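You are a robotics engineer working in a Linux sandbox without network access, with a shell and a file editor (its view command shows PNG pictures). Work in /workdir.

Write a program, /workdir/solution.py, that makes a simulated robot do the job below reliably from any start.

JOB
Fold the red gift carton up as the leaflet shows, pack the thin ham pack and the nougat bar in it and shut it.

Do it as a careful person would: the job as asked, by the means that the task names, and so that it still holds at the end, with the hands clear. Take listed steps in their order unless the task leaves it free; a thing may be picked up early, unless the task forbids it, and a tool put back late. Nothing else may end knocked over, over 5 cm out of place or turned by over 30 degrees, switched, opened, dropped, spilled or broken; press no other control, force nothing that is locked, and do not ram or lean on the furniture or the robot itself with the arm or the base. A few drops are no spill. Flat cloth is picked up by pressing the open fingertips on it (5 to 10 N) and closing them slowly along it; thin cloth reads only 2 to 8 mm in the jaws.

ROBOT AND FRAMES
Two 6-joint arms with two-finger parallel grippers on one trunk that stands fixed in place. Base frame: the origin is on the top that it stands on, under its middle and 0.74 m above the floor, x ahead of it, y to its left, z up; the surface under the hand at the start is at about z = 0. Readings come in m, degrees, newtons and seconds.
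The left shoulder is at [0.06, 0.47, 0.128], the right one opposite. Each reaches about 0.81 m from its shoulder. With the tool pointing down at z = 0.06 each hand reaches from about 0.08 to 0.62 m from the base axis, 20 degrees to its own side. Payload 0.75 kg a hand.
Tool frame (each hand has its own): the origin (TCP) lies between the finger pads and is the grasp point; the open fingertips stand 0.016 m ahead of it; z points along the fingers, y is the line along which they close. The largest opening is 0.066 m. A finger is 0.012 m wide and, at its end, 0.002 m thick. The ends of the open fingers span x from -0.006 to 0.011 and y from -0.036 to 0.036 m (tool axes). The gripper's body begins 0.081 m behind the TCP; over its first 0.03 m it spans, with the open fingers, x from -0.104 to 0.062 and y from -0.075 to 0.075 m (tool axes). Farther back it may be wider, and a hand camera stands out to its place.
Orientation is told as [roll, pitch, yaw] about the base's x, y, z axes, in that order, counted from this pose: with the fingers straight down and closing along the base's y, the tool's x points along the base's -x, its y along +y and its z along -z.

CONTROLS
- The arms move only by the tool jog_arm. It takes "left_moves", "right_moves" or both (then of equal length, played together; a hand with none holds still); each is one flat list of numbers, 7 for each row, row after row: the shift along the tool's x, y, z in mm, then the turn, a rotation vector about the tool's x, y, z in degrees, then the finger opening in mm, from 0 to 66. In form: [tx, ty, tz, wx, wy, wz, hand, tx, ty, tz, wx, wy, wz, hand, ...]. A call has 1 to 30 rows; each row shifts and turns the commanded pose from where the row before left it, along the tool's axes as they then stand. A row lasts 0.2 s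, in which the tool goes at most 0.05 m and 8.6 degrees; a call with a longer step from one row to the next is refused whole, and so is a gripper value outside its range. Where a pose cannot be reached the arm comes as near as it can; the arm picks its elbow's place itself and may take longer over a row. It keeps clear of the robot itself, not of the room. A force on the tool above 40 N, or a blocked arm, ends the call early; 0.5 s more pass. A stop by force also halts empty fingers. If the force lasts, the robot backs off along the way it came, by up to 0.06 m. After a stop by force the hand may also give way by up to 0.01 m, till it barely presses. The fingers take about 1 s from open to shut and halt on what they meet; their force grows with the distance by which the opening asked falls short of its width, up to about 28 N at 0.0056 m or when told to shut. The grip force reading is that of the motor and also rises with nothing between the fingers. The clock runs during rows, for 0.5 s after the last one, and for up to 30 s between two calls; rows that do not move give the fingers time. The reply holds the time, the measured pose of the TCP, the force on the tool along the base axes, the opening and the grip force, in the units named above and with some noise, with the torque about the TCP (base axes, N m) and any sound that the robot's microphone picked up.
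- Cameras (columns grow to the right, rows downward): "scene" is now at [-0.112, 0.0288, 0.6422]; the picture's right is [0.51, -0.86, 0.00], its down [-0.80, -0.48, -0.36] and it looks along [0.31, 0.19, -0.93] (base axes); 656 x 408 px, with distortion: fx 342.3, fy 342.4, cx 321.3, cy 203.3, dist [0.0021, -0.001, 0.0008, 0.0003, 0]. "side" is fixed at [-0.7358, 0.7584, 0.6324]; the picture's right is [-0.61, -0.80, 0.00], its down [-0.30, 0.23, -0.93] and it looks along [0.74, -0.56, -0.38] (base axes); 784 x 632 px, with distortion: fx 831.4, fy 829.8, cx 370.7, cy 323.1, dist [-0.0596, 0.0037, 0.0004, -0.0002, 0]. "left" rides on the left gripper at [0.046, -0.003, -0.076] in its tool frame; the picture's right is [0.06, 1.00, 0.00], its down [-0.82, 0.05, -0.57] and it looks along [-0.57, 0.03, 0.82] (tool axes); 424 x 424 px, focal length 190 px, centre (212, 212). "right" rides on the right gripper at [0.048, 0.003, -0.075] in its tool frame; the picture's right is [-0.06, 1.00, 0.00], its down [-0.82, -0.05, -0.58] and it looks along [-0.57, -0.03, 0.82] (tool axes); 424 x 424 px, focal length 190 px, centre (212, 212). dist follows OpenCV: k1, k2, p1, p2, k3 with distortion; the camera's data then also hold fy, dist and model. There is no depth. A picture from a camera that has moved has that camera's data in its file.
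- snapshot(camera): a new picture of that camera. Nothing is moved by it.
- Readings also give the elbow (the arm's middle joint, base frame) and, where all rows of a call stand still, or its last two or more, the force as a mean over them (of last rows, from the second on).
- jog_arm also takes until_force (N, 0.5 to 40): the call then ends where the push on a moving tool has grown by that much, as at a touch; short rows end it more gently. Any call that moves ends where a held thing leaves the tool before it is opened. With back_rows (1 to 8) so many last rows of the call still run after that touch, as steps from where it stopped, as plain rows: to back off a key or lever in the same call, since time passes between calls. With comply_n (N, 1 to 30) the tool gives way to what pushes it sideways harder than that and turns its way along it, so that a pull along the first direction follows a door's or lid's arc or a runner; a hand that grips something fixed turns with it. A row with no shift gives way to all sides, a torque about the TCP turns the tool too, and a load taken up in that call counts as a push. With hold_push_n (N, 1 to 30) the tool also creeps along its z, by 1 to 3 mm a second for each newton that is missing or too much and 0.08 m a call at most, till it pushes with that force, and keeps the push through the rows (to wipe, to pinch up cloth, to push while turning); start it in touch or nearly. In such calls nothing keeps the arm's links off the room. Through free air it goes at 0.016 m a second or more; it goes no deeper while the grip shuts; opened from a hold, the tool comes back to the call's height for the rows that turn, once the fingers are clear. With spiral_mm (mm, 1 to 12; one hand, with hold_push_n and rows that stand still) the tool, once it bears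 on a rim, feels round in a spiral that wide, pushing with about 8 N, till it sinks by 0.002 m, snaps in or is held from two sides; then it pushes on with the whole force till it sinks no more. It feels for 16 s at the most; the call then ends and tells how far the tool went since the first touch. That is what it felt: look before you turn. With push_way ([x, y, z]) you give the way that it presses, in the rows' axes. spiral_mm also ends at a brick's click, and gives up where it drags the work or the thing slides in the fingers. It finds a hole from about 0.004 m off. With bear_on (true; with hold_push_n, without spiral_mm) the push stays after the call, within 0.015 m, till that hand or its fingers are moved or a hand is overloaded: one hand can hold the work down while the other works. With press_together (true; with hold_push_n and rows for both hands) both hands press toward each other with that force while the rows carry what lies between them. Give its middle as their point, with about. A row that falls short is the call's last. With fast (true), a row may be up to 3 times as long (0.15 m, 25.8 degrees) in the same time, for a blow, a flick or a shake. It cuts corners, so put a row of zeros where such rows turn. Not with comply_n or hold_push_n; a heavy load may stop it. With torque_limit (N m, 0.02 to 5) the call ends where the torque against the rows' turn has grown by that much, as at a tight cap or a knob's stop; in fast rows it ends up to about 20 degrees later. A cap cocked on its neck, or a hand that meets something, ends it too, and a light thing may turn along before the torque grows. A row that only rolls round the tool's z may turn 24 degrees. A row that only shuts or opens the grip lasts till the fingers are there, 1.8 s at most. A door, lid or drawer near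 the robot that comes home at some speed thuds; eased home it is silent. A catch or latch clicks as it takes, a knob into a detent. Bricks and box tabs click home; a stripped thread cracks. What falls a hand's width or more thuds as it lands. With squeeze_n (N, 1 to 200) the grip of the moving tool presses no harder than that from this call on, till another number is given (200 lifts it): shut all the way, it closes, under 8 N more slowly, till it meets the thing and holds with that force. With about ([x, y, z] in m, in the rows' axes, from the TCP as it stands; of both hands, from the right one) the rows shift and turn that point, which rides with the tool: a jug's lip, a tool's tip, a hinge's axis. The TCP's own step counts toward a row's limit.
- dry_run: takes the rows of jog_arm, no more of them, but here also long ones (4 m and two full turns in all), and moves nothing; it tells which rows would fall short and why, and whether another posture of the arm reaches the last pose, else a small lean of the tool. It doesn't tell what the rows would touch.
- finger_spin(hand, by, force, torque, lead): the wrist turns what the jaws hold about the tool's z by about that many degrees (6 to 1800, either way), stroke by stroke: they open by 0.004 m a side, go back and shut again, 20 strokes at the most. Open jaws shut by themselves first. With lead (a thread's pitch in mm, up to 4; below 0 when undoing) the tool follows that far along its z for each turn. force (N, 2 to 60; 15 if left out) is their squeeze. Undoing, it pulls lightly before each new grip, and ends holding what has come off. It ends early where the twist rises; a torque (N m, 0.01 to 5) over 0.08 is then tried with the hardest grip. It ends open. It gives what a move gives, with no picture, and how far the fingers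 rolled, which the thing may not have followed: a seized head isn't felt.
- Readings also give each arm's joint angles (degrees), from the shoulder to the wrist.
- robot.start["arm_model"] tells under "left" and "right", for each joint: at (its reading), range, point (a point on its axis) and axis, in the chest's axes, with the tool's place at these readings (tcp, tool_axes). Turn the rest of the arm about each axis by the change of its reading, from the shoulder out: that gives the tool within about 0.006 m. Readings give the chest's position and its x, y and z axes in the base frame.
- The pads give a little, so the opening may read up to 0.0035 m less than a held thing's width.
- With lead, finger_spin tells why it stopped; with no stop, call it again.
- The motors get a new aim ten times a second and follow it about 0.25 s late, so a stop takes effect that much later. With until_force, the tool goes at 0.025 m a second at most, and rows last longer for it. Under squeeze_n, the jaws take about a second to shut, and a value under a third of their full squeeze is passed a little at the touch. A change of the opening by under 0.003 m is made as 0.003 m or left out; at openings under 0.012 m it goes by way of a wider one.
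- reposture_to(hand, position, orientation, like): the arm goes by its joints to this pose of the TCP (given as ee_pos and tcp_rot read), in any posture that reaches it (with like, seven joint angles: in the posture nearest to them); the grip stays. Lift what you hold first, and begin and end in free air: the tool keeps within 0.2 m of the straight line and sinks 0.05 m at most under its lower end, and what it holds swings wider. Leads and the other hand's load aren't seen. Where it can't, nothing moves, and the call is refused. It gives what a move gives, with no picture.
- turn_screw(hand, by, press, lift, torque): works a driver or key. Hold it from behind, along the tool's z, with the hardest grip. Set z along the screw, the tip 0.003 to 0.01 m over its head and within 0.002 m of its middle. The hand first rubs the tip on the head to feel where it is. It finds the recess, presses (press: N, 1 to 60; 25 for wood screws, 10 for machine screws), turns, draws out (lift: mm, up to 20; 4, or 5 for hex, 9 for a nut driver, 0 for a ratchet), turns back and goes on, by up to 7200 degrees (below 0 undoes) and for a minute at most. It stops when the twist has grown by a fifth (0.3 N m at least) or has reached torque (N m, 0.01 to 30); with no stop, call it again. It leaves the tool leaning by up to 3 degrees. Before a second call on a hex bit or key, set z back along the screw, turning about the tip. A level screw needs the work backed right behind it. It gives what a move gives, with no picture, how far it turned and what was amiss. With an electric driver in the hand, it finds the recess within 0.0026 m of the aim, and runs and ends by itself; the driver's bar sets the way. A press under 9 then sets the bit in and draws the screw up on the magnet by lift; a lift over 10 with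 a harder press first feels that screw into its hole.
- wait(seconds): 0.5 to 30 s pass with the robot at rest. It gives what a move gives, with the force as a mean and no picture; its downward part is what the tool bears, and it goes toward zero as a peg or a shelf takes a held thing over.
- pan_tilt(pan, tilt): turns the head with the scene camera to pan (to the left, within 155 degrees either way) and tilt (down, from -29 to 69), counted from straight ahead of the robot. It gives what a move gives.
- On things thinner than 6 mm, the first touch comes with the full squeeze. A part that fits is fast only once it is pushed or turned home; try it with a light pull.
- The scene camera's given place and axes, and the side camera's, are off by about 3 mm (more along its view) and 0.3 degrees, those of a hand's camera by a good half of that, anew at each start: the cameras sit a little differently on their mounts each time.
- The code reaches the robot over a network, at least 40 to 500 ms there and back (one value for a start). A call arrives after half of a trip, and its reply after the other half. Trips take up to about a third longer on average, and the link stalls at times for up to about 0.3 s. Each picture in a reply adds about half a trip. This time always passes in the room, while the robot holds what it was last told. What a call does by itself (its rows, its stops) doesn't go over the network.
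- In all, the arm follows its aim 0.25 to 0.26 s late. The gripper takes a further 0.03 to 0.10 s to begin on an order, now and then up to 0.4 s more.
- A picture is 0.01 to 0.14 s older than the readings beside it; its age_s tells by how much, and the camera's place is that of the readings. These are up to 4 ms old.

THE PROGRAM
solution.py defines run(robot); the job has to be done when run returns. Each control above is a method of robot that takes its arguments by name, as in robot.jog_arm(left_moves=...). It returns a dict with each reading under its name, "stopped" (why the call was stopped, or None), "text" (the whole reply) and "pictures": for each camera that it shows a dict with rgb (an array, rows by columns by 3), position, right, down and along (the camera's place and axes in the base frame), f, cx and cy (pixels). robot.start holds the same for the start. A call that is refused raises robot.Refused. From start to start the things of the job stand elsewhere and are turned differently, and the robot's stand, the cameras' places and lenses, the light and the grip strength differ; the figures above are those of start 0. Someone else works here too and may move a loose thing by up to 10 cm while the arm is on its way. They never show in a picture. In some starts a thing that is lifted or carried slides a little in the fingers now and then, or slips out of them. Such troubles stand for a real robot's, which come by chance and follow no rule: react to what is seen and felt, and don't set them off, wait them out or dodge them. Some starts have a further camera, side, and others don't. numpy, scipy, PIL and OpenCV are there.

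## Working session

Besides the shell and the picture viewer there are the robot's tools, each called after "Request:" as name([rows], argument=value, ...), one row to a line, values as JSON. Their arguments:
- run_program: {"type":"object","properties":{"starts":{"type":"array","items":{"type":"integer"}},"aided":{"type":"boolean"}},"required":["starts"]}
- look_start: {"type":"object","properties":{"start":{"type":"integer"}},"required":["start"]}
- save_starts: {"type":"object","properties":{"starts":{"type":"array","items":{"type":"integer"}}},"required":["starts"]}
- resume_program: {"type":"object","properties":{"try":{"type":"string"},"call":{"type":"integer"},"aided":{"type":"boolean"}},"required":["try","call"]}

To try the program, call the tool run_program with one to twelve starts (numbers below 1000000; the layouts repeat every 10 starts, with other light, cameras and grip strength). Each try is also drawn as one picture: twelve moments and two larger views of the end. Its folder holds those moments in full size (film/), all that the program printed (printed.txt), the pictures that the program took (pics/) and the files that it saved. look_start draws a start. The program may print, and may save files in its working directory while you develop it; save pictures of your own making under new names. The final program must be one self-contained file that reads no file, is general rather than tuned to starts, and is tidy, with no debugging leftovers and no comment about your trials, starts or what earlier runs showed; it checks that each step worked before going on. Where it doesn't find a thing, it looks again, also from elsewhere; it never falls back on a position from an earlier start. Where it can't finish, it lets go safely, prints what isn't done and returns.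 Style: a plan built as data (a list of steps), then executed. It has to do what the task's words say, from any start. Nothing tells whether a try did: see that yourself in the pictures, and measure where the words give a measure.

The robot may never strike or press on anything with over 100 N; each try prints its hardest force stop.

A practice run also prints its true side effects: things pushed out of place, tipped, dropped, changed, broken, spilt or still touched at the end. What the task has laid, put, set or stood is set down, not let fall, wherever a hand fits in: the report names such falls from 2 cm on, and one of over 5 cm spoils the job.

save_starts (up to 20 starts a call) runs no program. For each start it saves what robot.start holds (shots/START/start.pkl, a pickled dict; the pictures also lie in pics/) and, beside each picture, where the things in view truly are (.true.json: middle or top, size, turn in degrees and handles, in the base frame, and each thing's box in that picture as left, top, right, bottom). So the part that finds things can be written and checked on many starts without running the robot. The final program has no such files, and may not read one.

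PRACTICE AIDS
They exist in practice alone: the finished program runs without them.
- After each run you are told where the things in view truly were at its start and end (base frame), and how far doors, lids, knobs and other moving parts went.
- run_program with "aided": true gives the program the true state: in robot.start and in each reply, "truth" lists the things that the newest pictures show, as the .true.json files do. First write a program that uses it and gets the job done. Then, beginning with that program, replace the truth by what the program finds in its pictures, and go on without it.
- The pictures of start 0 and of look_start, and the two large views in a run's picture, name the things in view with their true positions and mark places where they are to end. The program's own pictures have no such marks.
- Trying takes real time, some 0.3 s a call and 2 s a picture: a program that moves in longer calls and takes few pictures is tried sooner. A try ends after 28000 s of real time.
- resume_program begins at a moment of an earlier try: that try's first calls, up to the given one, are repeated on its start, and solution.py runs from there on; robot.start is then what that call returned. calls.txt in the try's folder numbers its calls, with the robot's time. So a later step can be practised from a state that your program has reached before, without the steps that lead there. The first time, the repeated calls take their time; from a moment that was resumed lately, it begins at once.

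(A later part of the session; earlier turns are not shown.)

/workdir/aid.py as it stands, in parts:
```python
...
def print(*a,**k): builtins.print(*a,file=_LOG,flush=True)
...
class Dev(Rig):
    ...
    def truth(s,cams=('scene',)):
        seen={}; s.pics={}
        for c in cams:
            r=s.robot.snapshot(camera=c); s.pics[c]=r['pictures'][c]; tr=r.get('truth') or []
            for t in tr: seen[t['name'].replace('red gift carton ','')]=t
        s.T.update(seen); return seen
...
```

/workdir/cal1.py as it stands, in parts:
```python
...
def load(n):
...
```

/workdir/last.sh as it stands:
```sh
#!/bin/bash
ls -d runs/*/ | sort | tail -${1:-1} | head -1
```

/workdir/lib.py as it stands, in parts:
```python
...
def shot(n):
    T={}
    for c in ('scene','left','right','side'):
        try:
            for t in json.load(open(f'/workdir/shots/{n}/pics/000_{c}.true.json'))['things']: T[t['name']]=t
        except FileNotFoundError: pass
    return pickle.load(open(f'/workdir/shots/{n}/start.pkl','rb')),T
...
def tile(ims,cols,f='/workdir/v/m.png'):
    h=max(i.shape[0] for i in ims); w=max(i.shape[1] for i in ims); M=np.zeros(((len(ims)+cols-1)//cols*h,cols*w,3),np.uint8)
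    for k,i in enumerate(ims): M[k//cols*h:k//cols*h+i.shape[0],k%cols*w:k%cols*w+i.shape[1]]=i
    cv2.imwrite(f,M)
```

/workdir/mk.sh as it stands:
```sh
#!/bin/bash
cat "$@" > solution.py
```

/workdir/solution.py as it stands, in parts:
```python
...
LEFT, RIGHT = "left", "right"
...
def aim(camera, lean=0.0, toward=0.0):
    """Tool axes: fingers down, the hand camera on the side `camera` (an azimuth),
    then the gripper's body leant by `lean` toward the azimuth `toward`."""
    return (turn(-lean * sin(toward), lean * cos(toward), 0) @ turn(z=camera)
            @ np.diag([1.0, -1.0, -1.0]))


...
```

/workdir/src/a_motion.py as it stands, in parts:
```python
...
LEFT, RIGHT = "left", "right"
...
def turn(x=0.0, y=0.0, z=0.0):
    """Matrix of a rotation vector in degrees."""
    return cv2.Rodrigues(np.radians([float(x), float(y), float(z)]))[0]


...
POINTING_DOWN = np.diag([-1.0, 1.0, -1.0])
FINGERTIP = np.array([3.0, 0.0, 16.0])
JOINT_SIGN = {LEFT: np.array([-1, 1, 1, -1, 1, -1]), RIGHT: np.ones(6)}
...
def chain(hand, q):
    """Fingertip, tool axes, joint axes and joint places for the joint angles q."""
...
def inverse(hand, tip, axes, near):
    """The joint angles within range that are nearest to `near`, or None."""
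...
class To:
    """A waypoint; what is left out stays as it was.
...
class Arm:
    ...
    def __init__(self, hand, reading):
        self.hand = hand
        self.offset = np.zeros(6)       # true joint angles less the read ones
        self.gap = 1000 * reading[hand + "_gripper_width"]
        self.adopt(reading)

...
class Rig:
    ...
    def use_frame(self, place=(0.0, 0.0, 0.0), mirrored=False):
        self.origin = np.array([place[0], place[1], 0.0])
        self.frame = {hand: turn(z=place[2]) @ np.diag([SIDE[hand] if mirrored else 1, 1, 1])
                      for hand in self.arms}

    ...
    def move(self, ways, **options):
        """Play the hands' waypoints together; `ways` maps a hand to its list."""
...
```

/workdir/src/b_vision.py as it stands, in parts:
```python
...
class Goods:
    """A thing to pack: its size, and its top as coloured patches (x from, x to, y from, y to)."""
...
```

View /workdir/v/m.png

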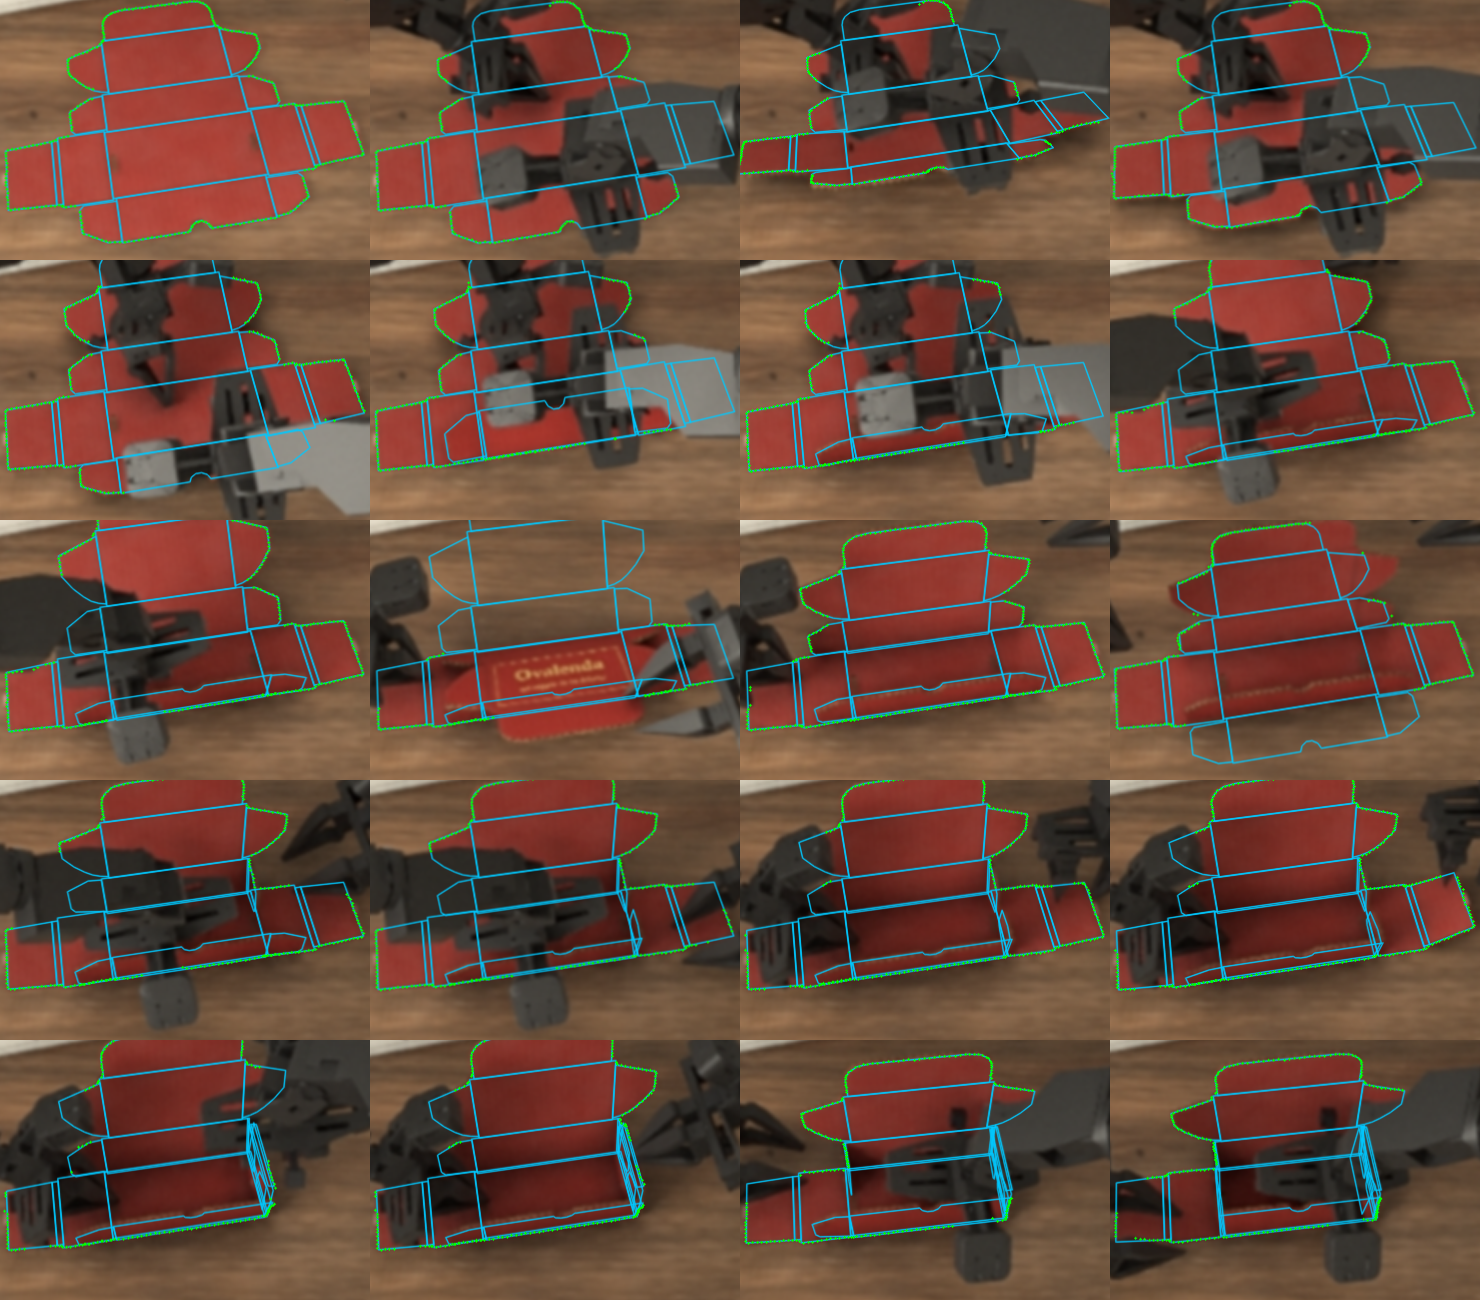

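```bash
cd /workdir && cat > /tmp/t5.py <<'E'
exec(open('/workdir/lib.py').read())
for n in range(10):
    s,T=shot(n); print(n,s['chest position'],s['chest axes'][0],s['left_ee_pos'],s['right_ee_pos'],s['left_tcp_rot'],s['right_tcp_rot'],[(t['centre'][:2],t['yaw']) for k,t in T.items() if 'leaflet' in k and 'churro' not in k])
print({k:(t['centre'],t.get('size')) for k,t in shot(1)[1].items() if 'carton' not in k})
out,T,sc,am=pickle.load(open('runs/027_start0/cal.pkl','rb'))
tile([cv2.resize(c['rgb'][...,::-1],(170,170)) for h,r,c in out[:16]],8)
E
python /tmp/t5.py
```

```text
0 [0.0, -0.0002, 0.1281] [1.0, -0.0004, 0.0] [0.4079, 0.3333, 0.2352] [0.337, -0.1006, 0.245] [0.4, 1.0, -0.1] [-1.0, 0.7, 0.3] [([0.626, 0.24], -75.0)]
1 [0.0002, -0.0001, 0.1281] [1.0, -0.0004, 0.0] [0.2577, 0.362, 0.3086] [0.2865, 0.0076, 0.2031] [0.5, 0.8, -0.1] [-1.2, 0.6, 0.5] []
2 [0.0, -0.0001, 0.128] [1.0, -0.0004, 0.0] [0.3595, 0.424, 0.2907] [0.2869, 0.0084, 0.2025] [0.2, 1.0, -0.1] [-1.2, 0.6, 0.6] [([0.611, 0.295], -78.0)]
3 [-0.0, -0.0001, 0.1283] [1.0, 0.0, 0.0] [0.2937, 0.3605, 0.2598] [0.3946, -0.4696, 0.2022] [0.4, 0.8, -0.1] [-0.1, 1.1, 0.3] []
4 [-0.0, -0.0, 0.1279] [1.0, 0.0, 0.0] [0.2784, 0.346, 0.3281] [0.3946, -0.4704, 0.2019] [0.5, 0.8, 0.1] [-0.1, 1.1, -0.2] []
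5 [0.0002, -0.0001, 0.1279] [1.0, -0.0004, 0.0] [0.3136, 0.3131, 0.2972] [0.3506, -0.0282, 0.2026] [0.6, 0.9, -0.2] [-1.1, 0.8, 0.3] []
6 [-0.0, -0.0, 0.1282] [1.0, 0.0, 0.0] [0.3297, 0.4727, 0.2488] [0.3949, -0.4687, 0.2021] [0.1, 1.1, 0.1] [-0.1, 1.1, 0.4] []
7 [0.0, -0.0002, 0.128] [1.0, 0.0, 0.0] [0.3223, 0.3738, 0.3256] [0.2871, 0.0003, 0.2031] [0.4, 0.9, -0.1] [-1.1, 0.6, 0.5] []
8 [-0.0, 0.0001, 0.1281] [1.0, -0.0004, 0.0] [0.3287, 0.3978, 0.2872] [0.2863, 0.0094, 0.2028] [0.3, 1.0, -0.1] [-1.2, 0.7, 0.5] []
9 [-0.0001, -0.0001, 0.1279] [1.0, 0.0, 0.0] [0.2902, 0.3595, 0.2736] [0.3947, -0.4706, 0.202] [0.5, 0.9, 0.0] [0.0, 1.1, 0.2] []
{'thin ham pack': ([0.17, 0.354, 0.009], [0.11, 0.038, 0.017]), 'nougat bar': ([0.089, -0.177, 0.008], [0.115, 0.034, 0.016])}
```

View /workdir/v/m.png

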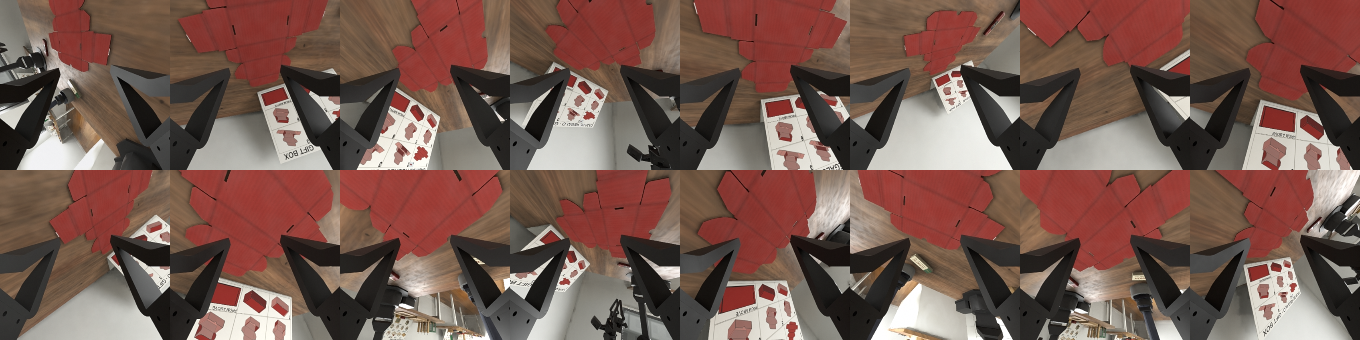

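```bash
cd /workdir && cat > /tmp/design.py <<'E'
exec(open('/workdir/lib.py').read())
def tilt(camera,out,front): return aim(camera,np.hypot(out,front),np.degrees(np.arctan2(-front,out)))
def rolled(roll,out): return turn(x=roll)@aim(0,out,0)
W=[((30,-96,0),aim(0,10,-90)),((-5,70,3),aim(0,42,10)),((45,-84,8),aim(0,32,-90)),((55,-20,30),aim(0,32,-90)),((55,190,30),aim(-75,60,0)),((55,-80,80),aim(15,60,0)),((100,-30,15),aim(0,55,0)),((60,30,24),aim(0,60,0)),
((197,-18,0),tilt(-90,10,0)),((82,0,14),tilt(-90,3,20)),((50,0,55),tilt(-90,24,16)),((74,-5,57),aim(0,62,0)),((10,12,3),aim(90,23,-72)),((60,30,106),aim(0,68,0)),((20,0,100),rolled(-40,15)),((20,-20,70),rolled(-12,15)),((0,0,16),rolled(5,0))]
O=np.array([295,0,0.]); F=turn(z=-90); h=RIGHT; q0=np.array([40,0,90,0,90,0.])
def ik(p,A): return inverse(h,O+F@np.array(p,float),F@A,q0)
MO=np.array([44,0,-92.]); SG=np.r_[[3.]*6,[2.]*3,[.2]*3,1.5,1.5,.3]
def tipJ(q):
    tip,ax,ja,pl=chain(h,q); J=np.zeros((3,15)); J[:,:6]=np.radians(np.cross(ja,tip-pl).T); J[0,12]=J[1,13]=-1; J[:,14]=-np.radians(np.cross([0,0,1],tip-O)); return J*SG
def camJ(q,d):
    tip,ax,ja,pl=chain(h,q); c=tip+ax@MO; lever=ax@[-.28,0,.96]*d*.7; J=np.zeros((6,15))
    J[:3,:6]=np.radians(np.cross(ja,c+lever-pl).T); J[3:,:6]=ja.T; J[:3,6:9]=ax; J[3:,9:12]=ax; J[:3,9:12]=np.radians(np.cross(ax.T,lever).T)
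    J[0,12]=J[1,13]=-1; J[:3,14]=-np.radians(np.cross([0,0,1],c+lever-O)); J[5,14]=-1
    J[:3]/=.7; J[3:]/=.2; return J*SG
WQ=[ik(*w) for w in W]; print([q is not None for q in WQ]); TJ=np.vstack([tipJ(q) for q in WQ])
C=[]
for cam in (-120,-90,-45,0,45,90):
  for lean,tow in ((0,0),(20,0),(25,-60),(25,60),(40,0),(40,-45),(40,45),(55,0),(55,-30),(55,25)):
    for d in (230,300):
        A=aim(cam,lean,tow); sight=A@[-.28,0,.96]
        if sight[2]>-.6: continue
        p=np.array([20,35,0])-d*sight-A@MO
        q=ik(p,A); P=O+F@p
        if q is None or p[2]<60 or abs(q[4])<20 or abs(q[5])>150 or abs(q[3])>100 or P[0]>400 or p[0]<-20: continue
        C.append(((cam,lean,tow,d),camJ(q,d),q,p))
print(len(C))
def cost(S):
    I=np.eye(15)+sum(C[i][1].T@C[i][1] for i in S); v=np.einsum('ij,jk,ik->i',TJ,np.linalg.inv(I),TJ); return np.sqrt(v.mean())
for n in (3,5,7,9):
    S=list(range(n))
    for it in range(4):
        for k in range(n): S[k]=min((i for i in range(len(C)) if i==S[k] or i not in S),key=lambda i:cost(S[:k]+[i]+S[k+1:]))
    print(n,round(cost(S),2),sorted(C[i][0] for i in S))
for i in sorted(S): print(C[i][0],C[i][2].round(),C[i][3].round())
E
python /tmp/design.py
```

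```text
[True, True, True, True, True, True, True, True, True, True, True, True, True, True, True, True, True]
74
3 0.68 [(-120, 25, -60, 230), (-90, 55, 25, 300), (45, 40, -45, 230)]
5 0.5 [(-120, 25, -60, 300), (-90, 55, 25, 300), (0, 40, -45, 230), (90, 25, 60, 230), (90, 40, -45, 230)]
7 0.43 [(-120, 25, -60, 300), (-120, 55, 0, 300), (-120, 55, 25, 230), (-90, 40, -45, 300), (45, 40, -45, 230), (90, 0, 0, 230), (90, 25, 60, 230)]
9 0.38 [(-120, 0, 0, 300), (-120, 25, -60, 300), (-120, 55, 0, 300), (-120, 55, 25, 230), (-90, 40, -45, 300), (0, 40, 45, 230), (45, 40, -45, 230), (90, 25, -60, 230), (90, 25, 60, 230)]
(-120, 0, 0, 300) [ 63.  41.  31.   0. 109.  93.] [  0.   0. 196.]
(-120, 25, -60, 300) [ 77.   7.  93. -20.  64. 113.] [ 40. -70. 169.]
(-120, 55, 0, 300) [ 27.  -6. 133.  73.  50.   8.] [169.   0. 129.]
(-120, 55, 25, 230) [ 28.  24. 100.  61.  69.  27.] [112.  65.  88.]
(-90, 40, -45, 300) [ 79. -11. 127. -39.  35. 106.] [104. -89. 132.]
(0, 40, 45, 230) [ 33.  35.  72.  39.  85. -64.] [97. 91. 89.]
(45, 40, -45, 230) [ 66.  -1. 124. -36.  23. -39.] [93. -9. 99.]
(90, 25, -60, 230) [  67.   12.   95.  -18.   54. -105.] [ 48.   7. 124.]
(90, 25, 60, 230) [  43.   47.   40.   24.  100. -135.] [ 46. 101. 109.]
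```

```bash
cd /workdir
cat > x5.py <<'E'
def run(robot):
    d=Dev(robot); h=LEFT; d.use_frame()
    def pl():
        d.truth(); c=d.T['red gift carton']; P=np.array([c['centre'][0]*1000,c['centre'][1]*1000,c['yaw']]); return np.r_[P[:2]+turn(z=P[2])[:2,1]*45,P[2]]
    def stroke(F,shift,twist,gap=66,speed=60,lean=0):
        a=pl(); c=np.r_[a[:2],3]; A=aim(120-twist/2,lean,120)
        d.move({h:[To(c+(0,0,40),A,gap,free=True),To(c+(0,0,8)),To(c,speed=40),To(push=(0,0,-F))]})
        v=np.r_[shift,0]; u=v/max(1,np.linalg.norm(v))
        d.move({h:[To(c+v,aim(120+twist/2,lean,120),push=u*F*.45+(0,0,-F),speed=speed)]}); t=d.tip(h)-c; f=d.reading[h+'_wrist_force']
        d.move({h:[To(push=(0,0,0)),To(c+v+(0,0,40))]}); b=pl()
        print(F,shift,twist,gap,speed,lean,'->',b-a,'tip',t,f)
    d.move({RIGHT:[To((260,-330,200),aim(-90),66,free=True)]})
    try:
        stroke(5,(0,0),60); stroke(10,(0,0),-60); stroke(20,(0,0),60); stroke(20,(0,0),-60,speed=25)
        stroke(5,(-20,80),0); stroke(10,(0,80),0); stroke(20,(0,-80),0); stroke(10,(-50,0),0); stroke(15,(30,40),60); stroke(15,(0,-40),-60,lean=20)
    except Failed as e: print(e)
E
./mk.sh src/a_motion.py aid.py x5.py && python geo.py 0 -q
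```

```text
mock ok 25 calls 64 s
```

Request:
run_program(starts=[0], aided=true)

```text
start 0: the program crashed; ended at 5 s after 6 calls; force stops 0; side effects: none; picture: runs/042_start0/film.png
truly, at the start (base frame, m): red gift carton middle [0.316, 0.006, 0.002], turned -80.0 degrees; thin ham pack middle [0.217, 0.285, 0.009], turned -9.0 degrees; red gift carton inside top [0.32, 0.006, 0.003], turned -80.0 degrees; nougat bar middle [0.104, -0.055, 0.008], turned 67.0 degrees; red gift carton right outer wall middle [0.336, -0.105, 0.002], turned to -0.0 degrees (shut 90.0, open 0.0); red gift carton right wall top middle [0.341, -0.135, 0.002], turned to -0.0 degrees (shut 90.0, open 0.0); red gift carton right inner wall middle [0.346, -0.163, 0.002], turned to -0.0 degrees (shut 90.0, open 0.0); red gift carton right back ear middle [0.401, -0.082, 0.002], turned to 0.0 degrees (shut 90.0, open 0.0); red gift carton right front ear middle [0.267, -0.106, 0.002], turned to -0.0 degrees (shut 90.0, open 0.0); red gift carton back wall middle [0.385, 0.018, 0.002], turned to -0.0 degrees (shut 90.0, open 0.0); red gift carton front wall middle [0.247, -0.007, 0.002], turned to 0.0 degrees (shut 90.0, open 0.0); gift box leaflet middle [0.626, 0.24, 0.133], turned -75.0 degrees; red gift carton right lid wing middle [0.469, -0.062, 0.002], turned to 0.0 degrees (shut 90.0, open 0.0); red gift carton lid middle [0.452, 0.03, 0.002], turned to -0.0 degrees (shut 90.0, open 0.0); red gift carton left inner wall middle [0.286, 0.174, 0.002], turned to -0.0 degrees (shut 90.0, open 0.0); red gift carton left lid wing middle [0.435, 0.122, 0.002], turned to 0.0 degrees (shut 90.0, open 0.0)
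truly, at the end (base frame, m): red gift carton middle [0.316, 0.006, 0.002], turned -80.0 degrees; thin ham pack middle [0.217, 0.285, 0.009], turned -9.0 degrees; red gift carton inside top [0.32, 0.006, 0.003], turned -80.0 degrees; nougat bar middle [0.104, -0.055, 0.008], turned 67.0 degrees; red gift carton right outer wall middle [0.336, -0.105, 0.002], turned to -0.0 degrees (shut 90.0, open 0.0); red gift carton right wall top middle [0.341, -0.135, 0.002], turned to -0.0 degrees (shut 90.0, open 0.0); red gift carton right inner wall middle [0.346, -0.163, 0.002], turned to -0.0 degrees (shut 90.0, open 0.0); red gift carton right back ear middle [0.401, -0.082, 0.002], turned to 0.0 degrees (shut 90.0, open 0.0); red gift carton right front ear middle [0.267, -0.106, 0.002], turned to -0.0 degrees (shut 90.0, open 0.0); red gift carton back wall middle [0.385, 0.018, 0.002], turned to -0.0 degrees (shut 90.0, open 0.0); red gift carton front wall middle [0.247, -0.007, 0.002], turned to 0.0 degrees (shut 90.0, open 0.0); gift box leaflet middle [0.626, 0.24, 0.133], turned -75.0 degrees; red gift carton right lid wing middle [0.469, -0.062, 0.002], turned to 0.0 degrees (shut 90.0, open 0.0); red gift carton lid middle [0.452, 0.03, 0.002], turned to -0.0 degrees (shut 90.0, open 0.0); red gift carton left inner wall middle [0.286, 0.174, 0.002], turned to -0.0 degrees (shut 90.0, open 0.0); red gift carton left lid wing middle [0.435, 0.122, 0.002], turned to 0.0 degrees (shut 90.0, open 0.0)
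truly, parts that move: red gift carton right outer wall turns from 90 (shut) to 0 (open) degrees: -0 at the start, -0 to -0 on the way, -0 at the end; red gift carton right wall top turns from 90 (shut) to 0 (open) degrees: -0 at the start, -0 to -0 on the way, -0 at the end; red gift carton right inner wall turns from 90 (shut) to 0 (open) degrees: -0 at the start, -0 to -0 on the way, -0 at the end; red gift carton right back ear turns from 90 (shut) to 0 (open) degrees: 0 at the start, 0 to 0 on the way, 0 at the end; red gift carton right front ear turns from 90 (shut) to 0 (open) degrees: -0 at the start, -0 to -0 on the way, -0 at the end; red gift carton back wall turns from 90 (shut) to 0 (open) degrees: -0 at the start, -0 to -0 on the way, -0 at the end; red gift carton front wall turns from 90 (shut) to 0 (open) degrees: 0 at the start, 0 to 0 on the way, 0 at the end; red gift carton right lid wing turns from 90 (shut) to 0 (open) degrees: 0 at the start, 0 to 0 on the way, 0 at the end
Traceback (most recent call last):
  File "solution.py", line 362, in run
    d.move({RIGHT:[To((260,-330,200),aim(-90),66,free=True)]})
    ~~~~~~^^^^^^^^^^^^^^^^^^^^^^^^^^^^^^^^^^^^^^^^^^^^^^^^^^^^
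  File "solution.py", line 319, in move
    super().move(ways,**k); s.sound()
    ~~~~~~~~~~~~^^^^^^^^^^
  File "solution.py", line 274, in move
    self.reading = self.robot.jog_arm(**moves, **options)
                   ~~~~~~~~~~~~~~~~~~^^^^^^^^^^^^^^^^^^^^
Refused: 66.0968 is not a number from 0 to 66
```

```bash
cd /workdir && cat $(./last.sh)/log.txt
```

```text
start [3.5]
```

```bash
cd /workdir && tail -3 runs/040_start0/log.txt; grep -h -i "stopped" runs/0[1-3]*/log.txt runs/0[0-3]*/printed.txt | cut -c1-330 | sed 's/[0-9.]\+/N/g' | sort | uniq -c | sort -rn | head -12
```

```text
entered [603.8] lid=39 tuck=103 Lw=98 moved[-2.5 -4.8 -2. ] |r e[ 3.4 10.9 14.7] F[ 8.6 -1.9 16.2] w44.8
B off [607.9] B=92 lid=14 tuck=63 Lw=96 moved[-2.5 -4.8 -2. ] |r e[ 0.8 33.8 24.4] F[-0.6  8.8 14.1] w55.9 |l e[-2.7 -4.8 -0.1] F[-0.2 -0.4 26. ] w0.0
FAILED a move was stopped: stopped in row 4 (right hand): the held thing left the tool; the commanded pose is now the measured one
      3 dict_keys(['stopped', 'text', 'time_s', 'left_ee_pos', 'left_tcp_rot', 'left_wrist_force', 'left_wrist_torque', 'left_gripper_width', 'left_gripper_force', 'left_joint angles', 'left_elbow', 'right_ee_pos', 'right_tcp_rot', 'right_wrist_force', 'right_wrist_torque', 'right_gripper_width', 'right_gripper_force', 'right_joint angl
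      1 FAILED a move was stopped: stopped in row N (right hand): the force on the tool passed its limit at N N (the readings are from after the stop); the commanded pose is now the measured one
```

```bash
cd /workdir && sed -i 's/self.gap = 1000 \* reading\[hand + "_gripper_width"\]/self.gap = min(OPEN, 1000 * reading[hand + "_gripper_width"])/; s/^FINGERTIP = np.array(\[3.0, 0.0, 16.0\])/&\nOPEN = 66.0/' src/a_motion.py && ./mk.sh src/a_motion.py aid.py x5.py && python geo.py 0 -q
```

```text
mock ok 25 calls 64 s
```

Request:
run_program(starts=[0], aided=true)

```text
start 0: the program ran to its end; ended at 70 s after 41 calls; force stops 1, the hardest at 40 N; side effects: gift is still touched; picture: runs/043_start0/film.png
truly, at the start (base frame, m): red gift carton middle [0.316, 0.006, 0.002], turned -80.0 degrees; thin ham pack middle [0.217, 0.285, 0.009], turned -9.0 degrees; red gift carton inside top [0.32, 0.006, 0.003], turned -80.0 degrees; nougat bar middle [0.104, -0.055, 0.008], turned 67.0 degrees; red gift carton right outer wall middle [0.336, -0.105, 0.002], turned to -0.0 degrees (shut 90.0, open 0.0); red gift carton right wall top middle [0.341, -0.135, 0.002], turned to -0.0 degrees (shut 90.0, open 0.0); red gift carton right inner wall middle [0.346, -0.163, 0.002], turned to -0.0 degrees (shut 90.0, open 0.0); red gift carton right back ear middle [0.401, -0.082, 0.002], turned to 0.0 degrees (shut 90.0, open 0.0); red gift carton right front ear middle [0.267, -0.106, 0.002], turned to -0.0 degrees (shut 90.0, open 0.0); red gift carton back wall middle [0.385, 0.018, 0.002], turned to -0.0 degrees (shut 90.0, open 0.0); red gift carton front wall middle [0.247, -0.007, 0.002], turned to 0.0 degrees (shut 90.0, open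 0.0); gift box leaflet middle [0.626, 0.24, 0.133], turned -75.0 degrees; red gift carton right lid wing middle [0.469, -0.062, 0.002], turned to 0.0 degrees (shut 90.0, open 0.0); red gift carton lid middle [0.452, 0.03, 0.002], turned to -0.0 degrees (shut 90.0, open 0.0); red gift carton left inner wall middle [0.286, 0.174, 0.002], turned to -0.0 degrees (shut 90.0, open 0.0); red gift carton left lid wing middle [0.435, 0.122, 0.002], turned to 0.0 degrees (shut 90.0, open 0.0)
truly, at the end (base frame, m): red gift carton middle [0.318, 0.087, 0.002], turned -83.0 degrees; thin ham pack middle [0.212, 0.312, 0.009], turned 20.0 degrees; red gift carton inside top [0.322, 0.087, 0.003], turned -83.0 degrees; nougat bar middle [0.104, -0.055, 0.008], turned 67.0 degrees; red gift carton back wall middle [0.387, 0.096, 0.002], turned to 0.0 degrees (shut 90.0, open 0.0); red gift carton lid middle [0.455, 0.104, 0.002], turned to -0.0 degrees (shut 90.0, open 0.0); red gift carton right back ear middle [0.398, -0.005, 0.002], turned to 0.9 degrees (shut 90.0, open 0.0); red gift carton left back ear middle [0.373, 0.195, 0.002], turned to 0.8 degrees (shut 90.0, open 0.0); red gift carton right outer wall middle [0.332, -0.025, 0.002], turned to 0.7 degrees (shut 90.0, open 0.0); red gift carton front wall middle [0.249, 0.078, 0.002], turned to 0.4 degrees (shut 90.0, open 0.0); red gift carton right lid wing middle [0.466, 0.011, 0.002], turned to 0.4 degrees (shut 90.0, open 0.0); red gift carton left outer wall middle [0.304, 0.198, 0.002], turned to 0.2 degrees (shut 90.0, open 0.0); red gift carton left lid wing middle [0.443, 0.197, 0.002], turned to 0.4 degrees (shut 90.0, open 0.0); red gift carton right wall top middle [0.335, -0.054, 0.002], turned to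 0.0 degrees (shut 90.0, open 0.0); red gift carton right front ear middle [0.262, -0.022, 0.002], turned to 0.3 degrees (shut 90.0, open 0.0); red gift carton left wall top middle [0.3, 0.228, 0.002], turned to 0.1 degrees (shut 90.0, open 0.0)
truly, parts that move: red gift carton right outer wall turns from 90 (shut) to 0 (open) degrees: -0 at the start, -0 to 0.7 on the way, 0.7 at the end; red gift carton right wall top turns from 90 (shut) to 0 (open) degrees: -0 at the start, -0 to -0 on the way, 0 at the end; red gift carton right inner wall turns from 90 (shut) to 0 (open) degrees: -0 at the start, -0 to -0 on the way, -0 at the end; red gift carton right back ear turns from 90 (shut) to 0 (open) degrees: 0 at the start, 0 to 0.9 on the way, 0.9 at the end; red gift carton right front ear turns from 90 (shut) to 0 (open) degrees: -0 at the start, -0 to 0.3 on the way, 0.3 at the end; red gift carton back wall turns from 90 (shut) to 0 (open) degrees: -0 at the start, -0 to 0.1 on the way, 0 at the end; red gift carton front wall turns from 90 (shut) to 0 (open) degrees: 0 at the start, 0 to 0.4 on the way, 0.4 at the end; red gift carton right lid wing turns from 90 (shut) to 0 (open) degrees: 0 at the start, 0 to 0.4 on the way, 0.4 at the end
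```

```bash
cd /workdir && cat $(./last.sh)/log.txt
```

```text
start [3.5]
5 (0, 0) 60 66 60 0 -> [ 14.5 -20.7   3. ] tip [-2.7 -0.  -0.1] [1.7, -2.5, 8.4]
10 (0, 0) -60 66 60 0 -> [-7.5 18.7 -3. ] tip [-1.8 -3.3 -0.1] [4.5, -8.3, 7.1]
20 (0, 0) 60 66 60 0 -> [  7.7 -10.5   2. ] tip [-5.7  1.  -0.4] [-3.9, 1.8, 22.6]
20 (0, 0) -60 66 25 0 -> [-7.6 14.7 -3. ] tip [-3.1 -4.   0.1] [3.9, -8.6, 15.7]
5 (-20, 80) 0 66 60 0 -> [-13.8  49.4  -2. ] tip [-20.5  78.5   0. ] [3.0, -4.9, 5.2]
10 (0, 80) 0 66 60 0 -> [ 1. 54.  0.] tip [-1.2 79.  -0.3] [2.3, -5.0, 8.7]
a move was stopped: stopped in row 5 (left hand): the force on the tool passed its limit at 40 N (the readings are from after the stop); the commanded pose is now the measured one
```

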